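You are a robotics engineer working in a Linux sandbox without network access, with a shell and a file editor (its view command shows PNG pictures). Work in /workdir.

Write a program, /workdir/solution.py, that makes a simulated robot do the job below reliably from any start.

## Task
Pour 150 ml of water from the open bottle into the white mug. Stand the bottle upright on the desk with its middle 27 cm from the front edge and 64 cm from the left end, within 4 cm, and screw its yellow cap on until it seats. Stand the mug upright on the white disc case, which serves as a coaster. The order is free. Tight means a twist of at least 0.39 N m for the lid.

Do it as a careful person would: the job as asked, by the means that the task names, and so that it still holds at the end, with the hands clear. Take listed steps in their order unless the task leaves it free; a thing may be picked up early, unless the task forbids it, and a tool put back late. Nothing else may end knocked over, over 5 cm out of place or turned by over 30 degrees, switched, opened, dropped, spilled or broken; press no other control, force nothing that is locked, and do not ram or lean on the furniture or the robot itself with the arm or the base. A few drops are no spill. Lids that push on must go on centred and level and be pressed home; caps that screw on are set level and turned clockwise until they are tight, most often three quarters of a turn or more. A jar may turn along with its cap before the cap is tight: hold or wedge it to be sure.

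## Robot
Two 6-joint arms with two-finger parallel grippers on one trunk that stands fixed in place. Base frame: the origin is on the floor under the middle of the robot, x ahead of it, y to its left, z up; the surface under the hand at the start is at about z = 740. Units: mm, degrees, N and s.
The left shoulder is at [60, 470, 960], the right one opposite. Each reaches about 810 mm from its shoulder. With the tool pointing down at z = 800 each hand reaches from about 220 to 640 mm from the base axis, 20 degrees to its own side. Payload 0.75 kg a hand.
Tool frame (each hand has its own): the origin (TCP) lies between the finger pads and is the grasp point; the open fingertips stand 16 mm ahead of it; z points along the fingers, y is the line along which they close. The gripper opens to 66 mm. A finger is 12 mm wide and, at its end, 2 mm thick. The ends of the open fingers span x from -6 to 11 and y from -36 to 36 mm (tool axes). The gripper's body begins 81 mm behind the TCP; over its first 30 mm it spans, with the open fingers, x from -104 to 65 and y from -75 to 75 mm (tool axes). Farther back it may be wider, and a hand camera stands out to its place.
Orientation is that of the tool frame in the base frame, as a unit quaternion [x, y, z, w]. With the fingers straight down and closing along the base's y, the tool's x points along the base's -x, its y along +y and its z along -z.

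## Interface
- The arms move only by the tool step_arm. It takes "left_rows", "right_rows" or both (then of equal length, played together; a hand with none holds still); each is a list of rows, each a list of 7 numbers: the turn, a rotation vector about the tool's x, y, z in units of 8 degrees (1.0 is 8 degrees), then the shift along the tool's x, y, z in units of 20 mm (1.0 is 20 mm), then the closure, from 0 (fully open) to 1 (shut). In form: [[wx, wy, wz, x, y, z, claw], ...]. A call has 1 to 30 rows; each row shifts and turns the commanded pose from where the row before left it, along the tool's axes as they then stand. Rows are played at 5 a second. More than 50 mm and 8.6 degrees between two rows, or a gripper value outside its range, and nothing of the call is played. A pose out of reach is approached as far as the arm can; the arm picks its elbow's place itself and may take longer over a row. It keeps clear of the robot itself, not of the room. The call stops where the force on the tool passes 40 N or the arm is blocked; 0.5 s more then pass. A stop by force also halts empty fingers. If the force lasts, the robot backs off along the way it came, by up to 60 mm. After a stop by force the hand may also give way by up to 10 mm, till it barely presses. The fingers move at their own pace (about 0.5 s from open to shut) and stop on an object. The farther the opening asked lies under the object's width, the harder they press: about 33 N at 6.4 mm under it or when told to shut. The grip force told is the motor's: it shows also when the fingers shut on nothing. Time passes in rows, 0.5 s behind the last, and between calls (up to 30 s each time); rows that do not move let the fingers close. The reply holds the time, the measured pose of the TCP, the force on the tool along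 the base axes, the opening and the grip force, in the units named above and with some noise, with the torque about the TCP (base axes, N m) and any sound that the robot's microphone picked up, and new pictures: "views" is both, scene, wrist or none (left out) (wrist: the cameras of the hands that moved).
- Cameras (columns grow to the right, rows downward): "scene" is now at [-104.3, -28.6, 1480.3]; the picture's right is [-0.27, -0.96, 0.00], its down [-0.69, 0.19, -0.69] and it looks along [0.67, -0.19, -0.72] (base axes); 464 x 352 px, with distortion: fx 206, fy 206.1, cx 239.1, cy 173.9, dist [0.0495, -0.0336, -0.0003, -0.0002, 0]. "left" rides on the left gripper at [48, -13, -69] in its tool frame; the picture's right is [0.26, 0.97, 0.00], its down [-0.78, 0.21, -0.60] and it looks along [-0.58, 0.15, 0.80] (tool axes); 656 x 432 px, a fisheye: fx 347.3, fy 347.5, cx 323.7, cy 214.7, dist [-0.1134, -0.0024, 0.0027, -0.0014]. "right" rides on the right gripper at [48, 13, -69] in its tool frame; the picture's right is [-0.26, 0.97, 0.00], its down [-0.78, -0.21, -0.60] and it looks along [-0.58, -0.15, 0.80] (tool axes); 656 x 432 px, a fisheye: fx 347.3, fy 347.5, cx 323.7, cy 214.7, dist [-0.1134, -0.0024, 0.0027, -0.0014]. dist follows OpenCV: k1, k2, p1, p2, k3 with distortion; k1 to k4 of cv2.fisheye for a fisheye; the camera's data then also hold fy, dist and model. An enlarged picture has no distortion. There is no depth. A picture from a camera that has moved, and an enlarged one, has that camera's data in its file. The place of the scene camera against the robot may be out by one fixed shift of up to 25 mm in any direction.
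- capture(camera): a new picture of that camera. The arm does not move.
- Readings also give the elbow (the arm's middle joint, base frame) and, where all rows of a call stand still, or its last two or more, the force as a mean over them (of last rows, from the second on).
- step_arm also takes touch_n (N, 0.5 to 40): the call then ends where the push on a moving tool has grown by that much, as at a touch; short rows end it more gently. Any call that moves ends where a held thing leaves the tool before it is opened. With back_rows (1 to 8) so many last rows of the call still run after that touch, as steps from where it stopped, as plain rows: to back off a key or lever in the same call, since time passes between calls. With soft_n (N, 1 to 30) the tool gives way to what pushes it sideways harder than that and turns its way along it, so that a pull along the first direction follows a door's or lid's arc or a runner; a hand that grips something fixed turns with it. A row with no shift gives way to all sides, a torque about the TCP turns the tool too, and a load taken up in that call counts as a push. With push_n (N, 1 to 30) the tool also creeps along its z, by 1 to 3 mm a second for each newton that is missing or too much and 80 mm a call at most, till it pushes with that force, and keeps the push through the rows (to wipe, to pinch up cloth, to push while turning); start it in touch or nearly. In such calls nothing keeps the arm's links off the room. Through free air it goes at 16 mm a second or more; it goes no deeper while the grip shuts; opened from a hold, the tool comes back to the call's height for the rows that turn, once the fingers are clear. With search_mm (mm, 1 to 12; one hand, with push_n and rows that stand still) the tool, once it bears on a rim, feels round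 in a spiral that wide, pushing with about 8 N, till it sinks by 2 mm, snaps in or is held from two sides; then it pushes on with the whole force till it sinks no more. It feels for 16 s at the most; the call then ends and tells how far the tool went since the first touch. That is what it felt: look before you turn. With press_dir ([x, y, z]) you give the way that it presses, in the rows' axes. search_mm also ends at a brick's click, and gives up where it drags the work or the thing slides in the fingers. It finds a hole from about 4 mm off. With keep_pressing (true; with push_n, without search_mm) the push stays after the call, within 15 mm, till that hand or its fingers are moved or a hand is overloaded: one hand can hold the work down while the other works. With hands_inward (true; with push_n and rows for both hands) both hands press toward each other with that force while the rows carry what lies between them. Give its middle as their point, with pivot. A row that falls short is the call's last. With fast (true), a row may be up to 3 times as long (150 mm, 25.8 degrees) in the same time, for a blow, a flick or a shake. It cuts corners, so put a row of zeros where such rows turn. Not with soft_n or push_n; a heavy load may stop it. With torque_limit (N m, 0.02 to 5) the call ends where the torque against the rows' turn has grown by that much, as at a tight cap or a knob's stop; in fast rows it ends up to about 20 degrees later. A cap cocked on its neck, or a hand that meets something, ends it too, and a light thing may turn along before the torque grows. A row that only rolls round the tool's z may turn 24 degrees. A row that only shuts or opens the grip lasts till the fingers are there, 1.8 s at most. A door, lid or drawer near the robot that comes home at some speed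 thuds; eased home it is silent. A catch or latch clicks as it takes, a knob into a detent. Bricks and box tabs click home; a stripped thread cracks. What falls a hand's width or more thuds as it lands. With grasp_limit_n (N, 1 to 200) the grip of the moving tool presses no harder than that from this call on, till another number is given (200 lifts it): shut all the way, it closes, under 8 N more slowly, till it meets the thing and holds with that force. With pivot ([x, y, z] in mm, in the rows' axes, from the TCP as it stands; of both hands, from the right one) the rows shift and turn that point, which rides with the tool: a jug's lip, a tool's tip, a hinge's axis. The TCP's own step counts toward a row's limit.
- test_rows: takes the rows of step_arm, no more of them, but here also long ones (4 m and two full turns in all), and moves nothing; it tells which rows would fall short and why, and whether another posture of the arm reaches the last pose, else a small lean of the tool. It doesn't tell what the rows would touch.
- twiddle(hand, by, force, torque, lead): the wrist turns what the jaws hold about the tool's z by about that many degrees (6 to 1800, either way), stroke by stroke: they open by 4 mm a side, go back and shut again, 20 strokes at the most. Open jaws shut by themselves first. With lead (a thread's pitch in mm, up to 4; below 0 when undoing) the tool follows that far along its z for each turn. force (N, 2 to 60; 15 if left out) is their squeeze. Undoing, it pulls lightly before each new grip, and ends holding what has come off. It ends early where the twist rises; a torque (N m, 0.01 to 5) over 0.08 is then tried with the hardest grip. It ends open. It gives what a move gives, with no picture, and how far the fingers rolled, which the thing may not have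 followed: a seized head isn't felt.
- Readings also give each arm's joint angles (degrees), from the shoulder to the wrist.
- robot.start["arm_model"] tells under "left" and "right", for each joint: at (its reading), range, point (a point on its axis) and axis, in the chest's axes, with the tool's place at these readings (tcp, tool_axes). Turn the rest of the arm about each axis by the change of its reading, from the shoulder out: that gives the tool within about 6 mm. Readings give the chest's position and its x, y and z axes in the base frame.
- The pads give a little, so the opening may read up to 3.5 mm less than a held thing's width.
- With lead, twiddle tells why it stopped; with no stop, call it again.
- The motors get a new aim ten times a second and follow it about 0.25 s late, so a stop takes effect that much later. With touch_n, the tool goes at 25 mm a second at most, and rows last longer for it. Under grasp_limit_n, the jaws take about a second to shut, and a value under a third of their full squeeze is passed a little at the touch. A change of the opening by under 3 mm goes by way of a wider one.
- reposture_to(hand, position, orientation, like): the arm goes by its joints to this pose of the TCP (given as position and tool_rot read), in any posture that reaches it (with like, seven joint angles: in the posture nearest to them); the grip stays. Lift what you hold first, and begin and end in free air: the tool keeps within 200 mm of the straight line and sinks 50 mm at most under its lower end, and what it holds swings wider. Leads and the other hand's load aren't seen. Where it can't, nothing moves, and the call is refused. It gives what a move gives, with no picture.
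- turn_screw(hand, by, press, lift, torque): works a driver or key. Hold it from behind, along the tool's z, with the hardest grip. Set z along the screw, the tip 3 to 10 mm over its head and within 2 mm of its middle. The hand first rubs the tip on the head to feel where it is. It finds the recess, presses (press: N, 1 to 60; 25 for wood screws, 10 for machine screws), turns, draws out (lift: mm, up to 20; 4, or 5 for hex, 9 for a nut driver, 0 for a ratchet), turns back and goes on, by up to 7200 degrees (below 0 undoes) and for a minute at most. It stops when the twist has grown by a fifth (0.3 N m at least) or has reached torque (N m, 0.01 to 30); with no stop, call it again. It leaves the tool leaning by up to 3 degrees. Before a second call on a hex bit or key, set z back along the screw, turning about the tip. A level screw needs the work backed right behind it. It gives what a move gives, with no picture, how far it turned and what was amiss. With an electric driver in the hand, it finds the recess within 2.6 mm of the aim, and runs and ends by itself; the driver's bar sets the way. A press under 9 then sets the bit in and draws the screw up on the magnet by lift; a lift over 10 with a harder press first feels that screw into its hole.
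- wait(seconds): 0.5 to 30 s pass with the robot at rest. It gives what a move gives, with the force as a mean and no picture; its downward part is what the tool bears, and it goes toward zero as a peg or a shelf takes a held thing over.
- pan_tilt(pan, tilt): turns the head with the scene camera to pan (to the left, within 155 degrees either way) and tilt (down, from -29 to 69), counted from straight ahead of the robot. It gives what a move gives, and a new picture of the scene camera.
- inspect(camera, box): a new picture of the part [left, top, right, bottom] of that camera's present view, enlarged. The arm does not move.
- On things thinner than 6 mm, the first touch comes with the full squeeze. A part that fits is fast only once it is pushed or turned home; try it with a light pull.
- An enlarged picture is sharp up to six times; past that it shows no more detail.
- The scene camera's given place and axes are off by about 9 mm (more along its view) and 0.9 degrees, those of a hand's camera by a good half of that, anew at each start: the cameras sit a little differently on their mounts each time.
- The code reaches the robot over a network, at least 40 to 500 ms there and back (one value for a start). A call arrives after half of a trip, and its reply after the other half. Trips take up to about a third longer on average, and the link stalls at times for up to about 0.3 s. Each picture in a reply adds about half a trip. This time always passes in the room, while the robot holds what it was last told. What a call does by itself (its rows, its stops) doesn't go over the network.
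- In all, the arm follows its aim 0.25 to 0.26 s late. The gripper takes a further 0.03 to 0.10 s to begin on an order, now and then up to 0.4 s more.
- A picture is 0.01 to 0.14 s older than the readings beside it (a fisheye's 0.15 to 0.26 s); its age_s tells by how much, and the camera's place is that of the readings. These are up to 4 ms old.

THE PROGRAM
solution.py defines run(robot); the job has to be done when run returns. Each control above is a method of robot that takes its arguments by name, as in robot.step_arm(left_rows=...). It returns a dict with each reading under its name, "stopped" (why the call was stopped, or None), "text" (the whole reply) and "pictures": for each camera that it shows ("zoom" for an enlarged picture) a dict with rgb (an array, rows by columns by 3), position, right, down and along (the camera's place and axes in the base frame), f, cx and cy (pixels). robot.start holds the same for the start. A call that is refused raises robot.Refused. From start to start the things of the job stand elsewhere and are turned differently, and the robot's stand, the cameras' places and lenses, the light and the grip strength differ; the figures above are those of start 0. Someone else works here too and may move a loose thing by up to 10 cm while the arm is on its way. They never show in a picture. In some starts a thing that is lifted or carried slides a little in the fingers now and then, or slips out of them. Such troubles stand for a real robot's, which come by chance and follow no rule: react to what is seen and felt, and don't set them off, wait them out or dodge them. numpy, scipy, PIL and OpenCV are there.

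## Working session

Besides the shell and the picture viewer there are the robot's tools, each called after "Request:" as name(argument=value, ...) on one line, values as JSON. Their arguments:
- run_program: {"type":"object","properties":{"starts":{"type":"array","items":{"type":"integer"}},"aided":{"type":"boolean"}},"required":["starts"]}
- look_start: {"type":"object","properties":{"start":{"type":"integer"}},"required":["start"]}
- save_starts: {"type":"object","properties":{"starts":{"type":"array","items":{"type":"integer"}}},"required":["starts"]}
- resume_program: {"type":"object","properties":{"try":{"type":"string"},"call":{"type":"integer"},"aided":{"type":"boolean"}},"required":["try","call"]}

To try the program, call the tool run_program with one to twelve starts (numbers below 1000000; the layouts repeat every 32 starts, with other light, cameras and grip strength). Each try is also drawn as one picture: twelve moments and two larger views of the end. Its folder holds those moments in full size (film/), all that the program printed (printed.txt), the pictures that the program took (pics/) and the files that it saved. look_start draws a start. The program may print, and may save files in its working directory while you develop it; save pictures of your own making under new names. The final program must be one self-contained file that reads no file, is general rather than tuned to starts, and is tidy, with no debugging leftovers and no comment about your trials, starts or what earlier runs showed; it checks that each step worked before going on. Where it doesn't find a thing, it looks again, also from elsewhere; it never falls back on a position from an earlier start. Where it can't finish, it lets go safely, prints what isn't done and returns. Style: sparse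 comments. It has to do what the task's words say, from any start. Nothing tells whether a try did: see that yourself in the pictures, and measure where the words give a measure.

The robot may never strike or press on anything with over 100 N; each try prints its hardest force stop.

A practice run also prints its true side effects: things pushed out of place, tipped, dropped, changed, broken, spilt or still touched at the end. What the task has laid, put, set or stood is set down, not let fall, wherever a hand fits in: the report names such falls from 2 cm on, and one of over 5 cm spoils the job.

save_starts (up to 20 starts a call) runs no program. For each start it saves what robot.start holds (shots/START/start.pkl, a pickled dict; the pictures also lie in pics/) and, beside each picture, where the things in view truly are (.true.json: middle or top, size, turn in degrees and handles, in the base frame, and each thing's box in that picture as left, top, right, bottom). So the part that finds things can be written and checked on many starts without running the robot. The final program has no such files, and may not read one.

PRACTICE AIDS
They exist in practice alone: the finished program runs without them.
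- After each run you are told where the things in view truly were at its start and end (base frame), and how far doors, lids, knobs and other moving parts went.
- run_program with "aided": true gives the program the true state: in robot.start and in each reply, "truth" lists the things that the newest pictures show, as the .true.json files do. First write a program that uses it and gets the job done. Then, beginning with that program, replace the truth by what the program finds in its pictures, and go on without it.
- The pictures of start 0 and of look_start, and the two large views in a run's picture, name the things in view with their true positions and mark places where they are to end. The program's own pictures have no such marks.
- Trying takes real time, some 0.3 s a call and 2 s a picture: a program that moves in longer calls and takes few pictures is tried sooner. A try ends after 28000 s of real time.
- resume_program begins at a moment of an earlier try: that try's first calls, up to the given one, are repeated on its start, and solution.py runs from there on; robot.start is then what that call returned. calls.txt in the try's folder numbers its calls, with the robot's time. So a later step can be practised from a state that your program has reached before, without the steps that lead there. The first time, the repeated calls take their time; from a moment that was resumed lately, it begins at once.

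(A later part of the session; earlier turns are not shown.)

```bash
cd /workdir && sed -n 900,1273p solution.py
```

```text
                return edge.local(cap.p) @ inward
        raise Missed("an edge of the desk isn't seen")

    def side_heading(self, arm, place, stages=slice(None), margin=0):
        bottle, posts = Pose(place + arm.bias), self.posts(arm, MUG)
        room, heading = max((arm.room(side_way(bottle, arm.radial(bottle.p) + a)[stages], posts) - abs(a) / 20,
                             arm.radial(bottle.p) + a) for a in range(-50, 51, 10))
        return heading if room > margin else None

    def take_bottle(self, arm):
        heading = self.side_heading(arm, self.at[BOTTLE].p)
        check(heading is not None, f"the {arm.side} hand has no way to the bottle")
        high, low = side_way(Pose(self.at[BOTTLE].p + arm.bias), heading)[:2]
        arm.park(sideways=True)
        arm.open(66)
        arm.go(high)
        self.recheck(BOTTLE, MUG)
        arm.go(low, speed=25, rest=5)
        bottle = self.sight(arm, BOTTLE)
        check(arm.room(side_way(Pose(bottle.p), heading), self.posts(arm, MUG)) > -8, f"the {arm.side} hand lacks room")
        arm.go(side_hold(bottle, heading, 60, 115), speed=10, within=4)
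        bottle = arm.see(BOTTLE, bottle, 10)
        # The label fills the open jaws, so they go round the taper and slide down from there.
        arm.through([side_hold(bottle, heading, 60, 170), side_hold(bottle, heading, 0, 170)], speed=8, within=3)
        arm.go(side_hold(bottle, heading, 0, 138), speed=4, within=2)
        bottle = arm.see(BOTTLE, bottle)
        arm.go(side_hold(bottle, heading), speed=4, within=2)
        arm.close(BOTTLE_WIDTH, gently=True)
        held = arm.see(BOTTLE, bottle)
        found = self.spot(BOTTLE, self.at[BOTTLE], 30)
        arm.bias = held.p - (found if found.score > BOTTLE.least else self.at[BOTTLE]).p
        return Hold(arm, Pose(held.p, bottle.R), heading)

    def carry(self, hold, place, heading):
        arm = hold.arm
        if arm.way_back is None:
            arm.lift(CARRY)
            hold.renew()
        start = np.array([*hold.bottle().p[:2], self.desk + GRIP_Z + CARRY])
        points = route(start, place, self.at[MUG].p)
        headings = np.linspace(hold.heading, heading, len(points))
        arm.through([hold.tool(p, h) for p, h in zip(points, headings)], speed=12, spin=4, rest=3)
        hold.heading = heading
        hold.renew()

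    def put_bottle(self, hold, place):
        heading = self.side_heading(hold.arm, place, slice(4, 5))
        check(heading is not None, f"the {hold.arm.side} hand can't put the bottle down there")
        self.carry(hold, place, heading)
        hold.arm.go(hold.tool(place + (GRIP_Z + 15) * UP, hold.heading), speed=5, within=5)
        hold.arm.set_down()
        hold.arm.leave()

    def free_place(self, near, cap_gap, suits):
        gaps = {MUG: 175, COASTER: 175, CAP: cap_gap}
        places = self.goal + grid((220, 10), (220, 10), (0, 1))
        places = places[(places[:, 0] < self.goal[0] + 45) & (places[:, 1] > self.goal[1] - 45)]
        for share, place in product((1, 0.86, 0.72), places[np.argsort(apart(places, near))]):
            if (all(apart(place, self.at[kind].p) > share * gap for kind, gap in gaps.items() if kind in self.at)
                    and self.side_heading(self.right, place, margin=8) is not None and suits(place)):
                return place
        raise Missed("there is no free place for the bottle")

    def pinches(self):
        """The ways to carry the mug to the case by its wall, leaving the bottle aside; the easiest first."""
        ways = []
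        for arm, lean, side in product(self.arms, (15, 22, 30, 37, 44, 50, 55), (1, -1)):
            mug, seat = Pose(self.at[MUG].p + arm.bias), Pose(self.at[COASTER](CASE[2] * UP) + arm.bias)
            for a, b in product(range(-60, 61, 10), (-15, 0, 15)):
                first, last = arm.radial(mug.p) + a, arm.radial(seat.p) + b
                view = Pose(mug.p - 90 * along(first) + 200 * UP, attitude(first, 0.6 * lean - 8))
                high = arm.drawn_in(Pose([*view.p[:2], SAFE_Z], view.R))
                pick, put = rim_hold(mug, first, side, lean), rim_hold(seat, last, side, lean)
                room = arm.room([view, pick, put, put.moved(60 * UP)])
                if room > -8:
                    room = min(room, arm.room([pick], self.posts(arm, MUG)[1:]))
                    ways.append(Pinch(arm, room, (lean / 20) ** 2 + (abs(a) + abs(b)) / 25, first, last, side, lean,
                                      [high, *high.toward(view, 2), *view.toward(pick, 4), *pick.toward(put, 4)]))
        return sorted(ways, key=lambda way: way.cost - way.room)

    def plan_pinch(self, ways, bottle, margin=2):
        """The easiest of these ways with the bottle standing there, unless the bottle leaves too little room."""
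        if not ways or apart(np.linspace(self.at[MUG].p, self.at[COASTER].p, 12), bottle).min() < 130:
            return None
        margin, free = min(margin, max(way.room for way in ways) - 3), []
        for way in ways:
            posts = [np.r_[bottle + way.arm.bias + top * UP, r] for _, top, r in BOTTLE.posts]
            room = min(way.room, way.arm.room(way.poses, posts))
            if room > max(margin, -8):
                free.append(way._replace(room=room))
        return min(free, key=lambda way: way.cost - way.room, default=None)

    def mug_seated(self):
        return COASTER in self.at and apart(self.at[MUG].p, self.at[COASTER].p) < 24

    def clear_way(self):
        self.find(CAP, needed=False)
        ways = self.pinches()[:40] if COASTER in self.at else None
        place = self.free_place(self.goal, 85, lambda p: ways is None or self.plan_pinch(ways, p, 10))
        self.put_bottle(self.take_bottle(self.right), place)
        self.find(COASTER, BOTTLE, MUG)

    def seat_mug(self):
        if not self.mug_seated():
            self.find(COASTER, needed=False)
        self.find(BOTTLE, MUG)
        if self.mug_seated():
            return
        way = COASTER in self.at and self.plan_pinch(self.pinches(), self.at[BOTTLE].p)
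        if not way:
            self.clear_way()
            way = self.plan_pinch(self.pinches(), self.at[BOTTLE].p, -3)
            check(way, "neither hand has a way to the mug")
        arm, first, (high, _, view) = way.arm, way.first, way.poses[:3]
        arm.park()
        arm.open(44)
        arm.go(high)
        self.recheck(BOTTLE, MUG)
        arm.go(view, speed=25, rest=5)
        mug = self.sight(arm, MUG)
        self.recheck(COASTER)
        way = self.plan_pinch([w for w in self.pinches() if w.arm is arm and abs(w.first - first) < 15], self.at[BOTTLE].p, -3)
        check(way, f"the {arm.side} hand has no way to the mug")
        arm.go(rim_hold(mug, way.first, way.side, way.lean).moved(62 * UP), speed=15, spin=5, within=3)
        mug = arm.see(MUG, mug, 10)
        arm.go(rim_hold(mug, way.first, way.side, way.lean), speed=6, within=3)
        arm.close(WALL_WIDTH)
        pick, width, spin = arm.goal, arm.width, turn(UP, way.last - way.first)
        seat = mug.p + self.at[COASTER](CASE[2] * UP) - self.at[MUG].p - SWING * along(way.last)
        put = Pose(seat + spin @ (pick.p - mug.p), spin @ pick.R)
        arm.lift(put.p[2] - pick.p[2] + 20)
        arm.way_back = []
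        for stage in arm.goal.toward(put.moved(18 * UP), int(apart(pick.p, put.p) / 28) + 1):
            check(arm.width > 0.72 * width, "the mug has slid in the fingers")
            arm.go(stage, speed=10, spin=3, within=6)
        arm.trim(4)
        arm.check_load()
        arm.set_down()
        arm.leave()
        self.find(MUG)
        self.recheck(COASTER)
        check(self.mug_seated(), "the mug isn't on the middle of the case")

    def workable(self, place, margin):
        """Whether the left hand can hold the bottle there while the right one works on its top."""
        above = top_hold(place + self.right.bias + CROWN * UP, UP, self.right.radial(place), 45)
        return self.right.room([above]) > margin and self.side_heading(self.left, place, margin=margin) is not None

    def station(self):
        return self.free_place(self.goal + [-70, 70, 0], 145, lambda place: self.workable(place, 10))

    def watch_pour(self, hold):
        """How far the bottle's ring is from where the arm has it, and the level in the mug, if it shows."""
        hold.arm.check_load()
        guess, mug = hold.bottle(), self.at[MUG]
        view = self.head.look([guess(LABEL_LOW * UP), guess(MOUTH * UP), mug(MUG_H * UP)], 45)
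        bottle = best(view, bottle_shape, guess, grid((36, 1.5), (36, 1.5), (0, 1)), 1.5)
        bottle = fit(view, bottle_shape, bottle, (10, 10, 10, 4, 4, 0), (6, 4, 3, 2, 1.2, 0.8))
        ring = on_level(view.p, bottle(RING_LOW * UP), guess(RING_LOW * UP)[2])
        rim = fit(view, mug_shape, mug, (10, 10, 10, 0.5, 0.5, 0))
        level, score = waterline(view, rim)
        check(rim.score > 0.3 and apart(rim(MUG_H * UP), mug(MUG_H * UP)) < 15, "the mug has been moved")
        check(bottle.score > 0.15, "the bottle isn't seen over the mug")
        return ring - guess(RING_LOW * UP), level if score > 0.5 else None

    def pour(self):
        if self.level > LEVEL - 4:
            return
        self.seat_mug()
        self.find(CAP)
        station, arm, mug = self.station(), self.right, self.at[MUG].p
        # From the mug's right the arm has the shortest reach, and the hand leaves the view into the mug free.
        heading, drift = bearing(mug - self.head.view.p) + 18, np.zeros(3)

        def waist(tilt, back):
            reach = np.interp(tilt, [REST_TILT, 70], [128, 119])
            return mug - drift + reach * along(heading - 90) - back * along(heading)

        def poised(tilt, back=0):
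            return hold.tool(waist(tilt, back) + (MUG_H + 38) * UP, heading, -tilt)

        hold = self.take_bottle(arm)
        self.carry(hold, waist(0, 100), heading)
        self.recheck(MUG)
        arm.way_back = [arm.goal]
        arm.through([poised(tilt, 100) for tilt in (0, 25, 45, REST_TILT)], speed=8, spin=3, within=6)
        arm.go(poised(REST_TILT), speed=8, within=5)
        # The level shows only while nothing flows, so the water goes in by doses, each at a steeper tilt.
        tilt, way_back = None, arm.way_back
        for _ in range(20):
            arm.way_back = way_back
            seen, level = self.watch_pour(hold)
            check(level or not self.level, "the water's level no longer shows")
            rose, self.level = (level or 0) - self.level, level or 0
            if self.level > LEVEL - 2 or tilt and tilt > LAST_TILT:
                break
            if apart(seen, drift) > 4:
                drift = seen
                arm.go(poised(REST_TILT), speed=4, within=5)
                continue
            step = max((LEVEL - 1.5 - level) / RISE, 0.5 * (rose < 0.5)) if level else 1.5
            tilt = tilt + step if tilt else FIRST_TILT
            arm.through([poised(70), poised(77)], spin=2)
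            arm.go(poised(tilt), spin=0.5, rest=15)
            arm.go(poised(70), spin=3, rest=4)
            arm.go(poised(REST_TILT), spin=3, rest=4)
        arm.go(poised(REST_TILT, 100), speed=8, within=6)
        arm.through([poised(tilt, 100) for tilt in (45, 25, 0)], speed=8, spin=3)
        hold.renew()
        self.put_bottle(hold, station)
        self.gauge()
        check(self.level > LEVEL - 4, "there is too little water in the mug")

    def gauge(self):
        view = self.head.look([self.at[MUG](MUG_H * UP)], 55)
        level, score = waterline(view, fit(view, mug_shape, self.at[MUG], (10, 10, 10, 0.5, 0.5, 0)))
        if score > 0.5:
            self.level = level

    def take_top(self, kind, thing, heights, span):
        """Closes the right hand on the cap from above."""
        arm, heading = self.right, bearing(-self.right.goal.R[:, 0])
        for above in heights:
            arm.go(top_hold(thing(kind.high * UP), thing.up, heading, above), speed=above / 5, within=1 + above / 20)
            thing, span = arm.see(kind, thing, span, 3), 5
        arm.go(top_hold(thing(kind.high * UP), thing.up, heading, 1), speed=3, within=1.5)
        arm.close(CAP_WIDTH)
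        return thing

    def hover(self, kind, roll, back=0):
        arm, place = self.right, self.at[kind].p + self.right.bias
        arm.park()
        arm.open(48)
        arm.go(arm.drawn_in(Pose([*(place - back * along(arm.radial(place)))[:2], SAFE_Z - 30], attitude(arm.radial(place), 0))))
        self.recheck(kind)
        arm.roll_by(roll, spin=8, rest=2)
        return Pose(place)

    def take_cap(self):
        """Lifts the cap; gives its rim in the tool's frame, and the desk's height and normal as this arm has them."""
        arm = self.right
        cap = self.at[CAP](CAP_H * UP) + arm.bias
        other = self.left.pose(HAND[:, :3]) - self.left.bias + arm.bias
        posts = self.posts(arm, BOTTLE, MUG) + list(np.c_[other + np.outer(HAND[:, 3], UP), HAND[:, 3]])
        rooms = {roll: arm.room([top_hold(cap, UP, arm.radial(cap) - roll)], posts) for roll in range(-150, 121, 30)}
        roll = max(rooms, key=lambda roll: min(rooms[roll], 10) - roll / 100)
        check(rooms[roll] > -6, "the right hand has no way to the cap")
        cap = self.take_top(CAP, self.hover(CAP, roll), (75, 35, 15), 40)
        cap = arm.see(CAP, cap, 4, 3)
        rim = arm.pose.local(cap.p)
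        arm.lift(CARRY)
        return rim, cap.p[2], cap.up, roll

    def set_cap(self):
        arm = self.right
        # The held cap hides much of the hand's view, so the neck is looked for first.
        neck = arm.see(NECK, self.hover(BOTTLE, 0, 25), 45, 1)
        rim, floor, up, roll = self.take_cap()
        neck = Pose([*neck.p[:2], floor], upright(up))
        R = upright(up) @ attitude(arm.radial(neck.p) - roll, 0)

        def over(gap):
            return Pose(neck((MOUTH + gap) * UP) - R @ rim, R)

        arm.go(Pose([*arm.goal.p[:2], over(45).p[2]], arm.goal.R), speed=18, within=8)
        arm.go(over(40), speed=18, within=5)
        arm.check_load()
        held = arm.see(CAP, arm.pose * Pose(rim, turn([1, 0, 0], 180)), 4)
        rim = arm.pose.local(held.p)
        for gap, span in ((30, 20), (14, 5), (5, 4)):
            neck = stood(NECK, arm.see(NECK, neck, span, 1), arm.eye.p, floor)
            arm.go(over(gap), speed=3, within=1 + gap / 15)
        arm.check_load()
        neck = stood(NECK, arm.see(NECK, neck, 4, 1), arm.eye.p, floor)
        # One camera tells the place least well along the tool's x, so the cap is tried that way first.
        for again, (x, y) in enumerate(((0.5, 0), (3, 0), (-2, 0), (0.5, 2.5), (0.5, -2.5), (5.5, 0), (-4.5, 0))):
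            seat = over(-SEAT).moved(R @ [x, y, 0])
            if again:
                arm.go(seat.moved((SEAT + 5) * UP), speed=3, within=1.5)
            arm.sink(seat)
            arm.check_load()
            if arm.pose.p[2] < seat.p[2] + 4.5:
                return neck, rim
        raise Missed("the cap doesn't go onto the neck")

    def screw(self, neck, pivot):
        arm, turned = self.right, 0
        for _ in range(4):
            twists = []
            while arm.roll < 150:
                rise = twists[-1] - min(twists[0], 0.15) if twists else 0
                step = 4 if rise > 0.15 else 10 if turned > 190 or self.capped else 25
                arm.roll_by(step, pivot, spin=5)
                arm.check_load()
                turned += step
                twists.append(arm.twist)
                rise = np.array(twists) - min(twists[0], 0.15)
                check(self.capped or turned > 130 or rise[-1] < 0.3, "the cap jams")
                if rise[-1] > 1.35 * TIGHT or len(rise) > 4 and rise[-4:].min() > 1.08 * TIGHT:
                    self.capped, arm.way_back = True, None
                    return
            self.capped = True
            arm.open()
            arm.go(Pose(arm.pose.p + 25 * UP, arm.goal.R), speed=5, within=3)
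            arm.roll_by(-150 - arm.roll, spin=8)
            neck, pivot = self.take_top(TOP, neck, (25, 15), 8), (0, 0, 0)
        raise Missed("the cap doesn't get tight")

    def close_bottle(self):
        if self.tight:
            return
        self.find(BOTTLE, MUG)
        place = self.at[BOTTLE].p
        if self.capped and self.spot(TOP, self.at[BOTTLE]).score < TOP.sure:
            self.capped = False
        if not self.capped:
            self.find(CAP)
        if not self.workable(place, 0) or not self.capped and apart(place, self.at[CAP].p) < 125:
            station = self.station()
            if apart(station, place) > 15:
                self.put_bottle(self.take_bottle(self.right), station)
                self.find(BOTTLE)
        hold = self.take_bottle(self.left)
        if self.capped:
            self.screw(self.take_top(TOP, self.hover(BOTTLE, -150), (45, 25, 15), 25), (0, 0, 0))
        else:
            self.screw(*self.set_cap())
        self.tight = True
        self.right.leave()
        self.put_bottle(hold, self.goal)

    def stand_bottle(self):
        self.find(BOTTLE, MUG)
        if apart(self.at[BOTTLE].p, self.goal) > 18:
            arm = self.left if self.side_heading(self.right, self.at[BOTTLE].p) is None else self.right
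            self.put_bottle(self.take_bottle(arm), self.goal)
            self.find(BOTTLE)
            check(apart(self.at[BOTTLE].p, self.goal) < 18, "the bottle stands off its place")

    def set_up(self):
        for arm in self.arms:
            arm.calibrate()
        self.measure_desk()

    def let_go(self):
        for arm in (self.right, self.left):
            for _ in range(8):
                try:
                    arm.leave()
                    break
                except (Missed, self.robot.Refused) as trouble:
                    print(f"withdrawing the {arm.side} hand: {trouble}")

    def attempt(self, step):
        for _ in range(TRIES):
            try:
                step()
                return True
            except (Missed, self.robot.Refused) as trouble:
                print(f"{step.__name__}: {trouble}")
                self.let_go()
        return False


def run(robot):
    job = Job(robot)
    steps = [(job.set_up, "finding the things"), (job.seat_mug, "standing the mug on the case"),
             (job.pour, "pouring the water"), (job.close_bottle, "screwing the cap on"),
             (job.seat_mug, "checking the mug"), (job.stand_bottle, "standing the bottle in its place")]
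    for i, (step, _) in enumerate(steps):
        if not job.attempt(step):
            print("Not done:", "; ".join(what for _, what in steps[i:]))
            return
    print(f"Done, with about {(job.level - MUG_FLOOR) * ML_PER_MM:.0f} ml in the mug.")
```

Request:
run_program(starts=[100,101,102,103,104,105,106,107,108,109,110,111])

```text
start 100: the program ran to its end; ended at 720 s after 450 calls; force stops 1, the hardest at 40 N; side effects: none; picture: runs/034_start100/film.png
truly, at the start (base frame, mm): water bottle middle [391.0, -63.0, 846.0], turned 32.0 degrees; mug middle [376.0, 63.0, 787.0], turned -109.0 degrees; left desk end top [465.0, -105.0, 740.0], turned -90.0 degrees; sealed white disc case middle [540.0, 0.0, 745.0], turned -90.0 degrees; lid middle [310.0, -200.0, 746.0], turned -90.0 degrees; sponge middle [588.0, -210.0, 756.0]; keyboard middle [465.0, -450.0, 753.0], turned -88.0 degrees
truly, at the end (base frame, mm): water bottle middle [397.0, -131.0, 846.0], turned -68.0 degrees; mug middle [539.0, -14.0, 798.0], turned -113.0 degrees; left desk end top [465.0, -105.0, 740.0], turned -90.0 degrees; sealed white disc case middle [539.0, 3.0, 745.0], turned -90.0 degrees; keyboard middle [465.0, -450.0, 753.0], turned -88.0 degrees; microfibre cloth middle [601.0, 329.0, 743.0], its own corners [[424.0, 487.0, 743.0], [445.0, 164.0, 744.0], [767.0, 178.0, 743.0], [747.0, 500.0, 745.0]], 100% lying open; black headphones middle [684.0, -350.0, 783.0], turned -90.0 degrees; lid middle [397.0, -131.0, 950.0], turned -34.0 degrees; sponge middle [588.0, -210.0, 756.0]; monitor middle [881.0, -584.0, 1087.0], turned to 0.0 degrees (shut 0.0, open -8.0); snack bar middle [715.0, -222.0, 750.0], turned -6.0 degrees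; spare mains plug middle [799.0, -391.0, 748.0], turned 8.0 degrees; left earbud middle [702.0, -647.0, 753.0], turned -90.0 degrees; spare mains cable middle [818.0, -437.0, 746.0]; spare appliance plug middle [845.0, -372.0, 750.0], turned 25.0 degrees; spare mains cable middle [869.0, -427.0, 767.0]
truly, parts that move: monitor turns from 0 (shut) to -8 (open) degrees: 0 at the start, 0 to 0 on the way, 0 at the end; first amplifier level knob turns from 0 (shut) to 270 (open) degrees: 25 at the start, 25 to 25 on the way, 25 at the end
pour: the bottle has slid in the fingers
pour: the bottle has slid in the fingers
close_bottle: the left arm stopped: stopped in row 4 (left hand): the force on the tool passed its limit at 40 N (the readings are from after the stop); the commanded pose is now the measured one
stand_bottle: the bottle has slid in the fingers
Done, with about 151 ml in the mug.

start 101: the program ran to its end; ended at 758 s after 451 calls; force stops 0; side effects: none; picture: runs/034_start101/film.png
truly, at the start (base frame, mm): water bottle middle [408.0, -1.0, 846.0], turned 90.0 degrees; mug middle [375.0, 134.0, 787.0], turned -85.0 degrees; left desk end top [465.0, -55.0, 740.0], turned -90.0 degrees; sealed white disc case middle [540.0, 50.0, 745.0], turned -90.0 degrees; lid middle [310.0, -150.0, 746.0], turned -90.0 degrees; sponge middle [588.0, -160.0, 756.0]
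truly, at the end (base frame, mm): water bottle middle [400.0, -88.0, 846.0], turned 106.0 degrees; mug middle [548.0, 41.0, 798.0], turned 11.0 degrees; left desk end top [465.0, -55.0, 740.0], turned -90.0 degrees; sealed white disc case middle [536.0, 53.0, 745.0], turned -90.0 degrees; microfibre cloth middle [601.0, 379.0, 743.0], its own corners [[424.0, 537.0, 743.0], [445.0, 214.0, 744.0], [768.0, 228.0, 743.0], [747.0, 550.0, 745.0]], 100% lying open; keyboard middle [465.0, -400.0, 753.0], turned -88.0 degrees; lid middle [400.0, -88.0, 950.0], turned 70.0 degrees
truly, parts that move: monitor turns from 0 (shut) to -8 (open) degrees: 0 at the start, 0 to 0 on the way, 0 at the end; first amplifier level knob turns from 0 (shut) to 270 (open) degrees: 25 at the start, 25 to 25 on the way, 25 at the end; second amplifier level knob turns from 0 (shut) to 270 (open) degrees: 50 at the start, 50 to 50 on the way, 50 at the end; third amplifier level knob turns from 0 (shut) to 270 (open) degrees: 110 at the start, 110 to 110 on the way, 110 at the end
pour: the bottle has slid in the fingers
close_bottle: the right arm stopped: right hand out of reach, approached as far as the arm can
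Done, with about 144 ml in the mug.

start 102: the program ran to its end; ended at 723 s after 367 calls; force stops 0; side effects: none; picture: runs/034_start102/film.png
truly, at the start (base frame, mm): water bottle middle [394.0, 19.0, 846.0], turned 153.0 degrees; mug middle [394.0, 136.0, 787.0], turned 95.0 degrees; left desk end top [465.0, -55.0, 740.0], turned -90.0 degrees; sealed white disc case middle [540.0, 50.0, 745.0], turned -90.0 degrees; lid middle [310.0, -150.0, 746.0], turned -90.0 degrees
truly, at the end (base frame, mm): water bottle middle [389.0, -81.0, 846.0], turned 173.0 degrees; mug middle [521.0, 63.0, 798.0], turned 130.0 degrees; left desk end top [465.0, -55.0, 740.0], turned -90.0 degrees; sealed white disc case middle [545.0, 50.0, 745.0], turned -90.0 degrees; microfibre cloth middle [601.0, 379.0, 743.0], its own corners [[424.0, 537.0, 743.0], [445.0, 214.0, 744.0], [768.0, 228.0, 743.0], [747.0, 550.0, 745.0]], 100% lying open; keyboard middle [465.0, -400.0, 753.0], turned -88.0 degrees; lid middle [389.0, -81.0, 950.0], turned 11.0 degrees
truly, parts that move: monitor turns from 0 (shut) to -8 (open) degrees: 0 at the start, 0 to 0 on the way, 0 at the end
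Done, with about 144 ml in the mug.

start 103: the program ran to its end; ended at 587 s after 288 calls; force stops 0; side effects: none; picture: runs/034_start103/film.png
truly, at the start (base frame, mm): water bottle middle [454.0, -103.0, 846.0], turned -57.0 degrees; mug middle [388.0, 96.0, 787.0], turned 177.0 degrees; left desk end top [465.0, -55.0, 740.0], turned -90.0 degrees; sealed white disc case middle [540.0, 50.0, 745.0], turned -90.0 degrees; lid middle [310.0, -150.0, 746.0], turned -90.0 degrees; sponge middle [588.0, -160.0, 756.0]; keyboard middle [465.0, -400.0, 753.0], turned -88.0 degrees
truly, at the end (base frame, mm): water bottle middle [396.0, -83.0, 846.0], turned 51.0 degrees; mug middle [533.0, 67.0, 798.0], turned 154.0 degrees; left desk end top [465.0, -55.0, 740.0], turned -90.0 degrees; sealed white disc case middle [539.0, 50.0, 745.0], turned -90.0 degrees; microfibre cloth middle [601.0, 379.0, 743.0], its own corners [[424.0, 537.0, 743.0], [445.0, 214.0, 744.0], [767.0, 228.0, 743.0], [747.0, 550.0, 745.0]], 100% lying open; keyboard middle [465.0, -400.0, 753.0], turned -88.0 degrees; lid middle [396.0, -83.0, 950.0], turned 74.0 degrees
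truly, parts that move: monitor turns from 0 (shut) to -8 (open) degrees: 0 at the start, 0 to 0 on the way, 0 at the end
Done, with about 151 ml in the mug.

start 104: the program ran to its end; ended at 512 s after 324 calls; force stops 0; side effects: none; picture: runs/034_start104/film.png
truly, at the start (base frame, mm): water bottle middle [403.0, -174.0, 846.0], turned -179.0 degrees; mug middle [399.0, 60.0, 787.0], turned -108.0 degrees; left desk end top [465.0, -105.0, 740.0], turned -90.0 degrees; sealed white disc case middle [540.0, 0.0, 745.0], turned -90.0 degrees; lid middle [310.0, -200.0, 746.0], turned -90.0 degrees
truly, at the end (base frame, mm): water bottle middle [401.0, -130.0, 846.0], turned -173.0 degrees; mug middle [544.0, -14.0, 798.0], turned -104.0 degrees; left desk end top [465.0, -105.0, 740.0], turned -90.0 degrees; sealed white disc case middle [540.0, 1.0, 745.0], turned -90.0 degrees; microfibre cloth middle [601.0, 329.0, 743.0], its own corners [[424.0, 487.0, 743.0], [445.0, 164.0, 744.0], [767.0, 178.0, 743.0], [747.0, 500.0, 745.0]], 100% lying open; keyboard middle [465.0, -450.0, 753.0], turned -88.0 degrees; lid middle [401.0, -130.0, 950.0], turned 49.0 degrees
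truly, parts that move: monitor turns from 0 (shut) to -8 (open) degrees: 0 at the start, 0 to 0 on the way, 0 at the end
Done, with about 144 ml in the mug.

start 105: the program ran to its end; ended at 600 s after 338 calls; force stops 0; side effects: none; picture: runs/034_start105/film.png
truly, at the start (base frame, mm): water bottle middle [389.0, -94.0, 846.0], turned 139.0 degrees; mug middle [392.0, 33.0, 787.0], turned 180.0 degrees; left desk end top [465.0, -155.0, 740.0], turned -90.0 degrees; sealed white disc case middle [540.0, -50.0, 745.0], turned -90.0 degrees; lid middle [310.0, -250.0, 746.0], turned -90.0 degrees
truly, at the end (base frame, mm): water bottle middle [387.0, -177.0, 846.0], turned 128.0 degrees; mug middle [513.0, -41.0, 798.0], turned 180.0 degrees; left desk end top [465.0, -155.0, 740.0], turned -90.0 degrees; sealed white disc case middle [543.0, -49.0, 745.0], turned -90.0 degrees; lid middle [387.0, -177.0, 950.0], turned 51.0 degrees; microfibre cloth middle [601.0, 279.0, 743.0], its own corners [[424.0, 437.0, 743.0], [445.0, 114.0, 744.0], [767.0, 128.0, 743.0], [747.0, 450.0, 745.0]], 100% lying open; keyboard middle [465.0, -500.0, 753.0], turned -88.0 degrees; sponge middle [588.0, -260.0, 756.0]; black headphones middle [684.0, -400.0, 783.0], turned -90.0 degrees
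truly, parts that move: monitor turns from 0 (shut) to -8 (open) degrees: 0 at the start, 0 to 0 on the way, 0 at the end
close_bottle: the bottle has slid in the fingers
Done, with about 147 ml in the mug.

start 106: the program ran to its end; ended at 526 s after 327 calls; force stops 0; side effects: none; picture: runs/034_start106/film.png
truly, at the start (base frame, mm): water bottle middle [404.0, 18.0, 846.0], turned 87.0 degrees; mug middle [398.0, 146.0, 787.0], turned -82.0 degrees; left desk end top [465.0, -55.0, 740.0], turned -90.0 degrees; sealed white disc case middle [540.0, 50.0, 745.0], turned -90.0 degrees; lid middle [310.0, -150.0, 746.0], turned -90.0 degrees
truly, at the end (base frame, mm): water bottle middle [404.0, -71.0, 846.0], turned 98.0 degrees; mug middle [564.0, 39.0, 798.0], turned -51.0 degrees; left desk end top [465.0, -55.0, 740.0], turned -90.0 degrees; sealed white disc case middle [541.0, 49.0, 745.0], turned -90.0 degrees; microfibre cloth middle [601.0, 379.0, 743.0], its own corners [[424.0, 537.0, 743.0], [445.0, 214.0, 744.0], [767.0, 228.0, 743.0], [747.0, 550.0, 745.0]], 100% lying open; keyboard middle [465.0, -400.0, 753.0], turned -88.0 degrees; lid middle [404.0, -71.0, 950.0], turned 48.0 degrees
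truly, parts that move: monitor turns from 0 (shut) to -8 (open) degrees: 0 at the start, 0 to 0 on the way, 0 at the end
pour: the bottle has slid in the fingers
Done, with about 148 ml in the mug.

start 107: the program ran to its end; ended at 514 s after 262 calls; force stops 0; side effects: none; picture: runs/034_start107/film.png
truly, at the start (base frame, mm): water bottle middle [450.0, -131.0, 846.0], turned 49.0 degrees; mug middle [373.0, 52.0, 787.0], turned -142.0 degrees; left desk end top [465.0, -105.0, 740.0], turned -90.0 degrees; sealed white disc case middle [540.0, 0.0, 745.0], turned -90.0 degrees; lid middle [310.0, -200.0, 746.0], turned -90.0 degrees
truly, at the end (base frame, mm): water bottle middle [390.0, -123.0, 846.0], turned 68.0 degrees; mug middle [554.0, -5.0, 798.0], turned -81.0 degrees; left desk end top [465.0, -105.0, 740.0], turned -90.0 degrees; sealed white disc case middle [539.0, 4.0, 745.0], turned -90.0 degrees; microfibre cloth middle [601.0, 329.0, 743.0], its own corners [[424.0, 487.0, 743.0], [445.0, 164.0, 744.0], [767.0, 178.0, 743.0], [747.0, 500.0, 745.0]], 100% lying open; keyboard middle [465.0, -450.0, 753.0], turned -88.0 degrees; lid middle [390.0, -123.0, 950.0], turned 39.0 degrees
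truly, parts that move: monitor turns from 0 (shut) to -8 (open) degrees: 0 at the start, 0 to 0 on the way, 0 at the end
Done, with about 145 ml in the mug.

start 108: the program ran to its end; ended at 710 s after 404 calls; force stops 0; side effects: none; picture: runs/034_start108/film.png
truly, at the start (base frame, mm): water bottle middle [404.0, -54.0, 846.0], turned -55.0 degrees; mug middle [381.0, 71.0, 787.0], turned -67.0 degrees; left desk end top [465.0, -105.0, 740.0], turned -90.0 degrees; sealed white disc case middle [540.0, 0.0, 745.0], turned -90.0 degrees; lid middle [310.0, -200.0, 746.0], turned -90.0 degrees
truly, at the end (base frame, mm): water bottle middle [383.0, -135.0, 846.0], turned -119.0 degrees; mug middle [552.0, -8.0, 798.0], turned 9.0 degrees; left desk end top [465.0, -105.0, 740.0], turned -90.0 degrees; sealed white disc case middle [538.0, -1.0, 745.0], turned -90.0 degrees; microfibre cloth middle [601.0, 329.0, 743.0], its own corners [[424.0, 487.0, 743.0], [445.0, 164.0, 744.0], [767.0, 178.0, 743.0], [747.0, 500.0, 745.0]], 100% lying open; keyboard middle [465.0, -450.0, 753.0], turned -88.0 degrees; lid middle [383.0, -135.0, 950.0], turned 44.0 degrees
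truly, parts that move: monitor turns from 0 (shut) to -8 (open) degrees: 0 at the start, 0 to 0 on the way, 0 at the end
seat_mug: the bottle has slid in the fingers
seat_mug: the bottle has slid in the fingers
pour: the bottle has slid in the fingers
Done, with about 142 ml in the mug.

start 109: the program ran to its end; ended at 560 s after 344 calls; force stops 0; side effects: none; picture: runs/034_start109/film.png
truly, at the start (base frame, mm): water bottle middle [420.0, -29.0, 846.0], turned 150.0 degrees; mug middle [404.0, 76.0, 787.0], turned -178.0 degrees; left desk end top [465.0, -105.0, 740.0], turned -90.0 degrees; sealed white disc case middle [540.0, 0.0, 745.0], turned -90.0 degrees; lid middle [310.0, -200.0, 746.0], turned -90.0 degrees; sponge middle [588.0, -210.0, 756.0]
truly, at the end (base frame, mm): water bottle middle [389.0, -129.0, 846.0], turned 99.0 degrees; mug middle [535.0, 1.0, 798.0], turned 146.0 degrees; left desk end top [465.0, -105.0, 740.0], turned -90.0 degrees; sealed white disc case middle [542.0, -2.0, 745.0], turned -90.0 degrees; microfibre cloth middle [601.0, 329.0, 743.0], its own corners [[424.0, 487.0, 743.0], [445.0, 164.0, 744.0], [767.0, 178.0, 743.0], [747.0, 500.0, 745.0]], 100% lying open; keyboard middle [465.0, -450.0, 753.0], turned -88.0 degrees; lid middle [389.0, -129.0, 950.0], turned 39.0 degrees
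truly, parts that move: monitor turns from 0 (shut) to -8 (open) degrees: 0 at the start, 0 to 0 on the way, 0 at the end
pour: the bottle has slid in the fingers
Done, with about 151 ml in the mug.

start 110: the program ran to its end; ended at 721 s after 428 calls; force stops 0; side effects: none; picture: runs/034_start110/film.png
truly, at the start (base frame, mm): water bottle middle [406.0, -84.0, 846.0], turned -22.0 degrees; mug middle [414.0, 33.0, 787.0], turned -95.0 degrees; left desk end top [465.0, -155.0, 740.0], turned -90.0 degrees; sealed white disc case middle [540.0, -50.0, 745.0], turned -90.0 degrees; lid middle [310.0, -250.0, 746.0], turned -90.0 degrees
truly, at the end (base frame, mm): water bottle middle [390.0, -169.0, 846.0], turned -27.0 degrees; mug middle [550.0, -66.0, 798.0], turned -107.0 degrees; left desk end top [465.0, -155.0, 740.0], turned -90.0 degrees; sealed white disc case middle [542.0, -50.0, 745.0], turned -90.0 degrees; lid middle [390.0, -169.0, 950.0], turned 33.0 degrees; microfibre cloth middle [601.0, 279.0, 743.0], its own corners [[424.0, 437.0, 743.0], [445.0, 114.0, 744.0], [767.0, 128.0, 743.0], [747.0, 450.0, 745.0]], 100% lying open; keyboard middle [465.0, -500.0, 753.0], turned -88.0 degrees; sponge middle [588.0, -260.0, 756.0]; black headphones middle [684.0, -400.0, 783.0], turned -90.0 degrees
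truly, parts that move: monitor turns from 0 (shut) to -8 (open) degrees: 0 at the start, 0 to 0 on the way, 0 at the end
seat_mug: the mug has slid in the fingers
seat_mug: the right hand's camera lost sight of the mug
seat_mug: the mug has slid in the fingers
pour: the bottle has slid in the fingers
close_bottle: the left hand's camera lost sight of the bottle
Done, with about 151 ml in the mug.

start 111: the program ran to its end; ended at 465 s after 274 calls; force stops 0; side effects: none; picture: runs/034_start111/film.png
truly, at the start (base frame, mm): water bottle middle [448.0, -121.0, 846.0], turned 95.0 degrees; mug middle [366.0, 98.0, 787.0], turned 175.0 degrees; sealed white disc case middle [540.0, 0.0, 745.0], turned -90.0 degrees; lid middle [310.0, -200.0, 746.0], turned -90.0 degrees; sponge middle [588.0, -210.0, 756.0]; keyboard middle [465.0, -450.0, 753.0], turned -88.0 degrees
truly, at the end (base frame, mm): water bottle middle [389.0, -109.0, 846.0], turned 125.0 degrees; mug middle [540.0, 3.0, 798.0], turned 148.0 degrees; left desk end top [465.0, -105.0, 740.0], turned -90.0 degrees; sealed white disc case middle [543.0, -2.0, 745.0], turned -90.0 degrees; microfibre cloth middle [601.0, 329.0, 743.0], its own corners [[424.0, 487.0, 743.0], [445.0, 164.0, 744.0], [767.0, 178.0, 743.0], [747.0, 500.0, 745.0]], 100% lying open; keyboard middle [465.0, -450.0, 753.0], turned -88.0 degrees; lid middle [389.0, -109.0, 950.0], turned 46.0 degrees
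truly, parts that move: monitor turns from 0 (shut) to -8 (open) degrees: 0 at the start, 0 to 0 on the way, 0 at the end
Done, with about 144 ml in the mug.
```

View /workdir/runs/034_start100/film.png

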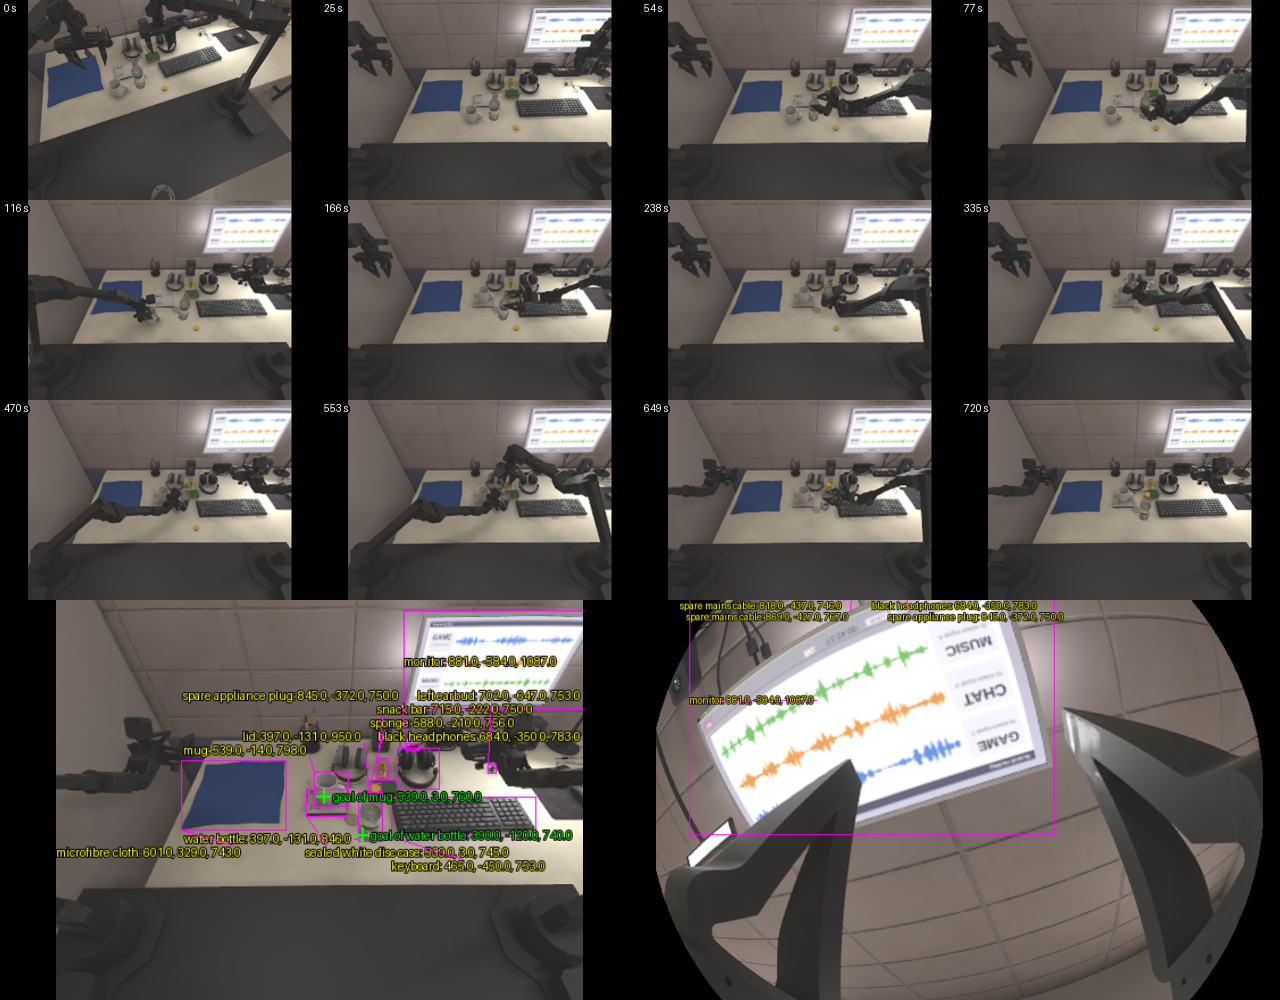

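```bash
cd /workdir && cp solution.py old/solution_034.py && ls runs/034_start100 | head; head -c 1500 runs/034_start100/calls.txt; echo; grep -c "slid" runs/033_start*/printed.txt; cat dbg.py; cat lg.py; cat t7.py
```

```text
calls.txt
film
film.png
pics
printed.txt
solution.py
1 4.6 s step_arm
2 4.6 s inspect
3 6.5 s step_arm
4 8.1 s reposture_to
5 12.6 s step_arm
6 12.7 s inspect
7 14.5 s step_arm
8 16.0 s reposture_to
9 17.3 s pan_tilt
10 17.4 s inspect
11 18.6 s inspect
12 19.4 s inspect
13 19.6 s inspect
14 19.7 s inspect
15 19.8 s inspect
16 21.1 s inspect
17 21.9 s inspect
18 22.4 s inspect
19 23.5 s pan_tilt
20 23.6 s inspect
21 23.7 s inspect
22 24.9 s pan_tilt
23 26.5 s pan_tilt
24 26.5 s inspect
25 26.7 s inspect
26 28.3 s pan_tilt
27 28.4 s inspect
28 30.8 s inspect
29 30.9 s inspect
30 32.1 s inspect
31 32.9 s inspect
32 34.0 s inspect
33 34.5 s inspect
34 39.0 s reposture_to
35 40.4 s step_arm
36 42.7 s step_arm
37 42.8 s inspect
38 42.9 s inspect
39 46.2 s step_arm
40 46.2 s inspect
41 47.4 s inspect
42 49.6 s step_arm
43 49.6 s inspect
44 53.9 s step_arm
45 55.0 s step_arm
46 57.6 s step_arm
47 57.6 s inspect
48 61.2 s step_arm
49 62.4 s step_arm
50 64.7 s step_arm
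51 66.3 s step_arm
52 66.3 s inspect
53 66.6 s inspect
54 68.7 s step_arm
55 69.9 s step_arm
56 71.0 s step_arm
57 72.2 s step_arm
58 72.2 s inspect
59 75.5 s step_arm
60 75.7 s inspect
61 77.4 s step_arm
62 82.4 s step_arm
63 83.9 s step_arm
64 87.7 s step_arm
65 90.0 s step_arm
66 91.6 s reposture_to
67 91.6 s inspect
68 93.9 s inspect
69 95.1 s inspect
70 95.9 s inspect
71 98.6 s step_arm
72 101.6 s step_arm
73 101.6 s inspect
74 101.7 s inspect
75 104.4 s step_arm
76 104.4 s inspect
77 105.5 s inspect
78 105.7 s inspect
79 109.3 s step_arm
80 109.4 s inspect
81 112.8 s
runs/033_start33/printed.txt:0
runs/033_start35/printed.txt:0
runs/033_start36/printed.txt:0
runs/033_start43/printed.txt:0
runs/033_start44/printed.txt:0
runs/033_start48/printed.txt:0
runs/033_start55/printed.txt:1
runs/033_start57/printed.txt:0
runs/033_start58/printed.txt:1
runs/033_start59/printed.txt:0
runs/033_start63/printed.txt:1
runs/033_start78/printed.txt:0


import json, pickle
np.set_printoptions(precision=1, suppress=True, linewidth=250)
_n = [0]
def log(*a):
    with open('log.txt', 'a') as f:
        print(*[round(x, 2) if isinstance(x, float) else x for x in a], file=f)
def keep(view, arm=None):
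    _n[0] += 1
    view.n = _n[0]
    with open('v%03d.pkl' % _n[0], 'wb') as f:
        pickle.dump(dict(png=cv2.imencode('.png', view.rgb)[1], p=view.p, R=view.R, K=view.K, model=view.model, dist=view.dist, side=arm and arm.side, tool=arm and (arm.pose.p, arm.pose.R, arm.width)), f)
    log('  view', _n[0], arm and arm.side)
def true(r):
    return {t['name']: np.array(t['centre']) for t in r['truth'] if 'centre' in t}
import os
class Tape:
    def __init__(s, robot, src=None, upto=0):
        s.robot, s.src, s.upto, s.n = robot, src and '/workdir/runs/' + src, upto, 0
        s.Refused = robot.Refused if robot else KeyError
        os.makedirs('tape', exist_ok=True)
        s.start = s.io('start', lambda: robot.start)
    def io(s, name, f):
        code = lambda r, g: {**r, 'pictures': {k: {**p, 'rgb': g(p['rgb'])} for k, p in (r.get('pictures') or {}).items()}}
        if s.src and s.n <= s.upto:
            was, r = pickle.load(open(f'{s.src}/tape/{s.n:03d}.pkl', 'rb'))
            assert was == name, (s.n, was, name)
            out = code(r, lambda b: cv2.imdecode(b, 1))
        else:
            out = f(); r = code(out, lambda a: cv2.imencode('.png', a)[1])
        pickle.dump((name, r), open(f'tape/{s.n:03d}.pkl', 'wb'))
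        Tape.n = s.n; s.n += 1
        return out
    def __getattr__(s, name):
        return lambda **k: s.io(name, lambda: getattr(s.robot, name)(**k))
def tru(r, *names):
    for t in r.get('truth', []):
        if any(n in t['name'] for n in names): log('   TRUE', *t.values())
def said(r):
    skip=('time_s','left_','right_','chest','head pan','left joints allow','right joints allow')
    return ' | '.join(l for l in r['text'].split('\n') if l.strip() and not l.startswith(skip))
def log_move(a):
    r=a.reply
    log(a.side, '#%d'%getattr(Tape,'n',0), 't', r['time_s'], 'goal', a.goal.p, 'err', a.pose.p - a.goal.p, rotvec(a.pose.R @ a.goal.R.T), 'F', np.array(r[a.side+'_ft_force']).round(), 'q', np.array(r[a.side+'_joint angles'])[[0,1,3,4,5,6]].round(), 'w', a.width, said(r))
def log_true(robot,*names):
    if 'truth' in robot.start: tru(robot.capture(camera='scene'),*names)
TAPE=()
import sys,re
# lg.py RUN 'from1>>from2' nlines [mode: b brief, m with last move of each group, a all] [back]
L=open('runs/'+sys.argv[1]+'/log.txt').read().split('\n')
n=int(sys.argv[3]); mode=sys.argv[4] if len(sys.argv)>4 else 'b'; i0=-1
for a in sys.argv[2].split('>>'): i0=next(i for i,l in enumerate(L) if a in l and i>i0)
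i0-=int(sys.argv[5]) if len(sys.argv)>5 else 0
out=[]; view=''
ismove=lambda l: l.startswith(('left #','right #'))
goal=lambda l: l.split('goal')[1].split('err')[0] if ismove(l) else None
for i,l in enumerate(L[i0:],i0):
    l=re.sub(r'stops so far: \d+, the hardest at \d+ N','',l)
    if l.startswith('  view'): view=l.split()[1]; continue
    if ismove(l):
        said=l.split(' w ')[1].split(' ',1)[1].strip()
        if mode=='b' and not said: continue
        if mode=='m' and not said and i+1<len(L) and goal(L[i+1])==goal(l): continue
        l=re.sub(r' t \S+ goal','',l).replace('right #','R').replace('left #','L')
    l=re.sub(r'\[64.0, 64.0, 213.0\]|\[32.0, 32.0, 13.0\]|\[116.0, 78.0, 95.0\]|np.float64|water (?=b)|\[\[.*|\(the readings are.*','',l); l=re.sub(r'\.0\b','',l); l=re.sub(r'\.([ \]])',r'\1',l); l=re.sub(r' +',' ',l).replace('[ ','[').replace(' ]',']')
    l=re.sub(r'-?\d{3,}\.\d',lambda m:'%.0f'%float(m[0]),l)
    if view and l.startswith((' see',' spot','watch','gauge')): l+=' v'+view
    out.append(l[:170])
print('\n'.join(out[:n]))
from dev import *
import sys
d=sys.argv[1]; cols=int(sys.argv[2]); sc=float(sys.argv[3])
ims=[]
for n in sys.argv[4:]:
    v=kept('runs/'+d,int(n)); im=np.clip(v.rgb*(170/np.percentile(v.rgb,85)),0,255).astype(np.uint8)
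    im=cv2.resize(im,None,fx=sc,fy=sc,interpolation=cv2.INTER_AREA); cv2.putText(im,n,(4,16),0,.5,(255,0,0),1); ims.append(im)
save('pics/m.png',*ims,cols=cols)
```

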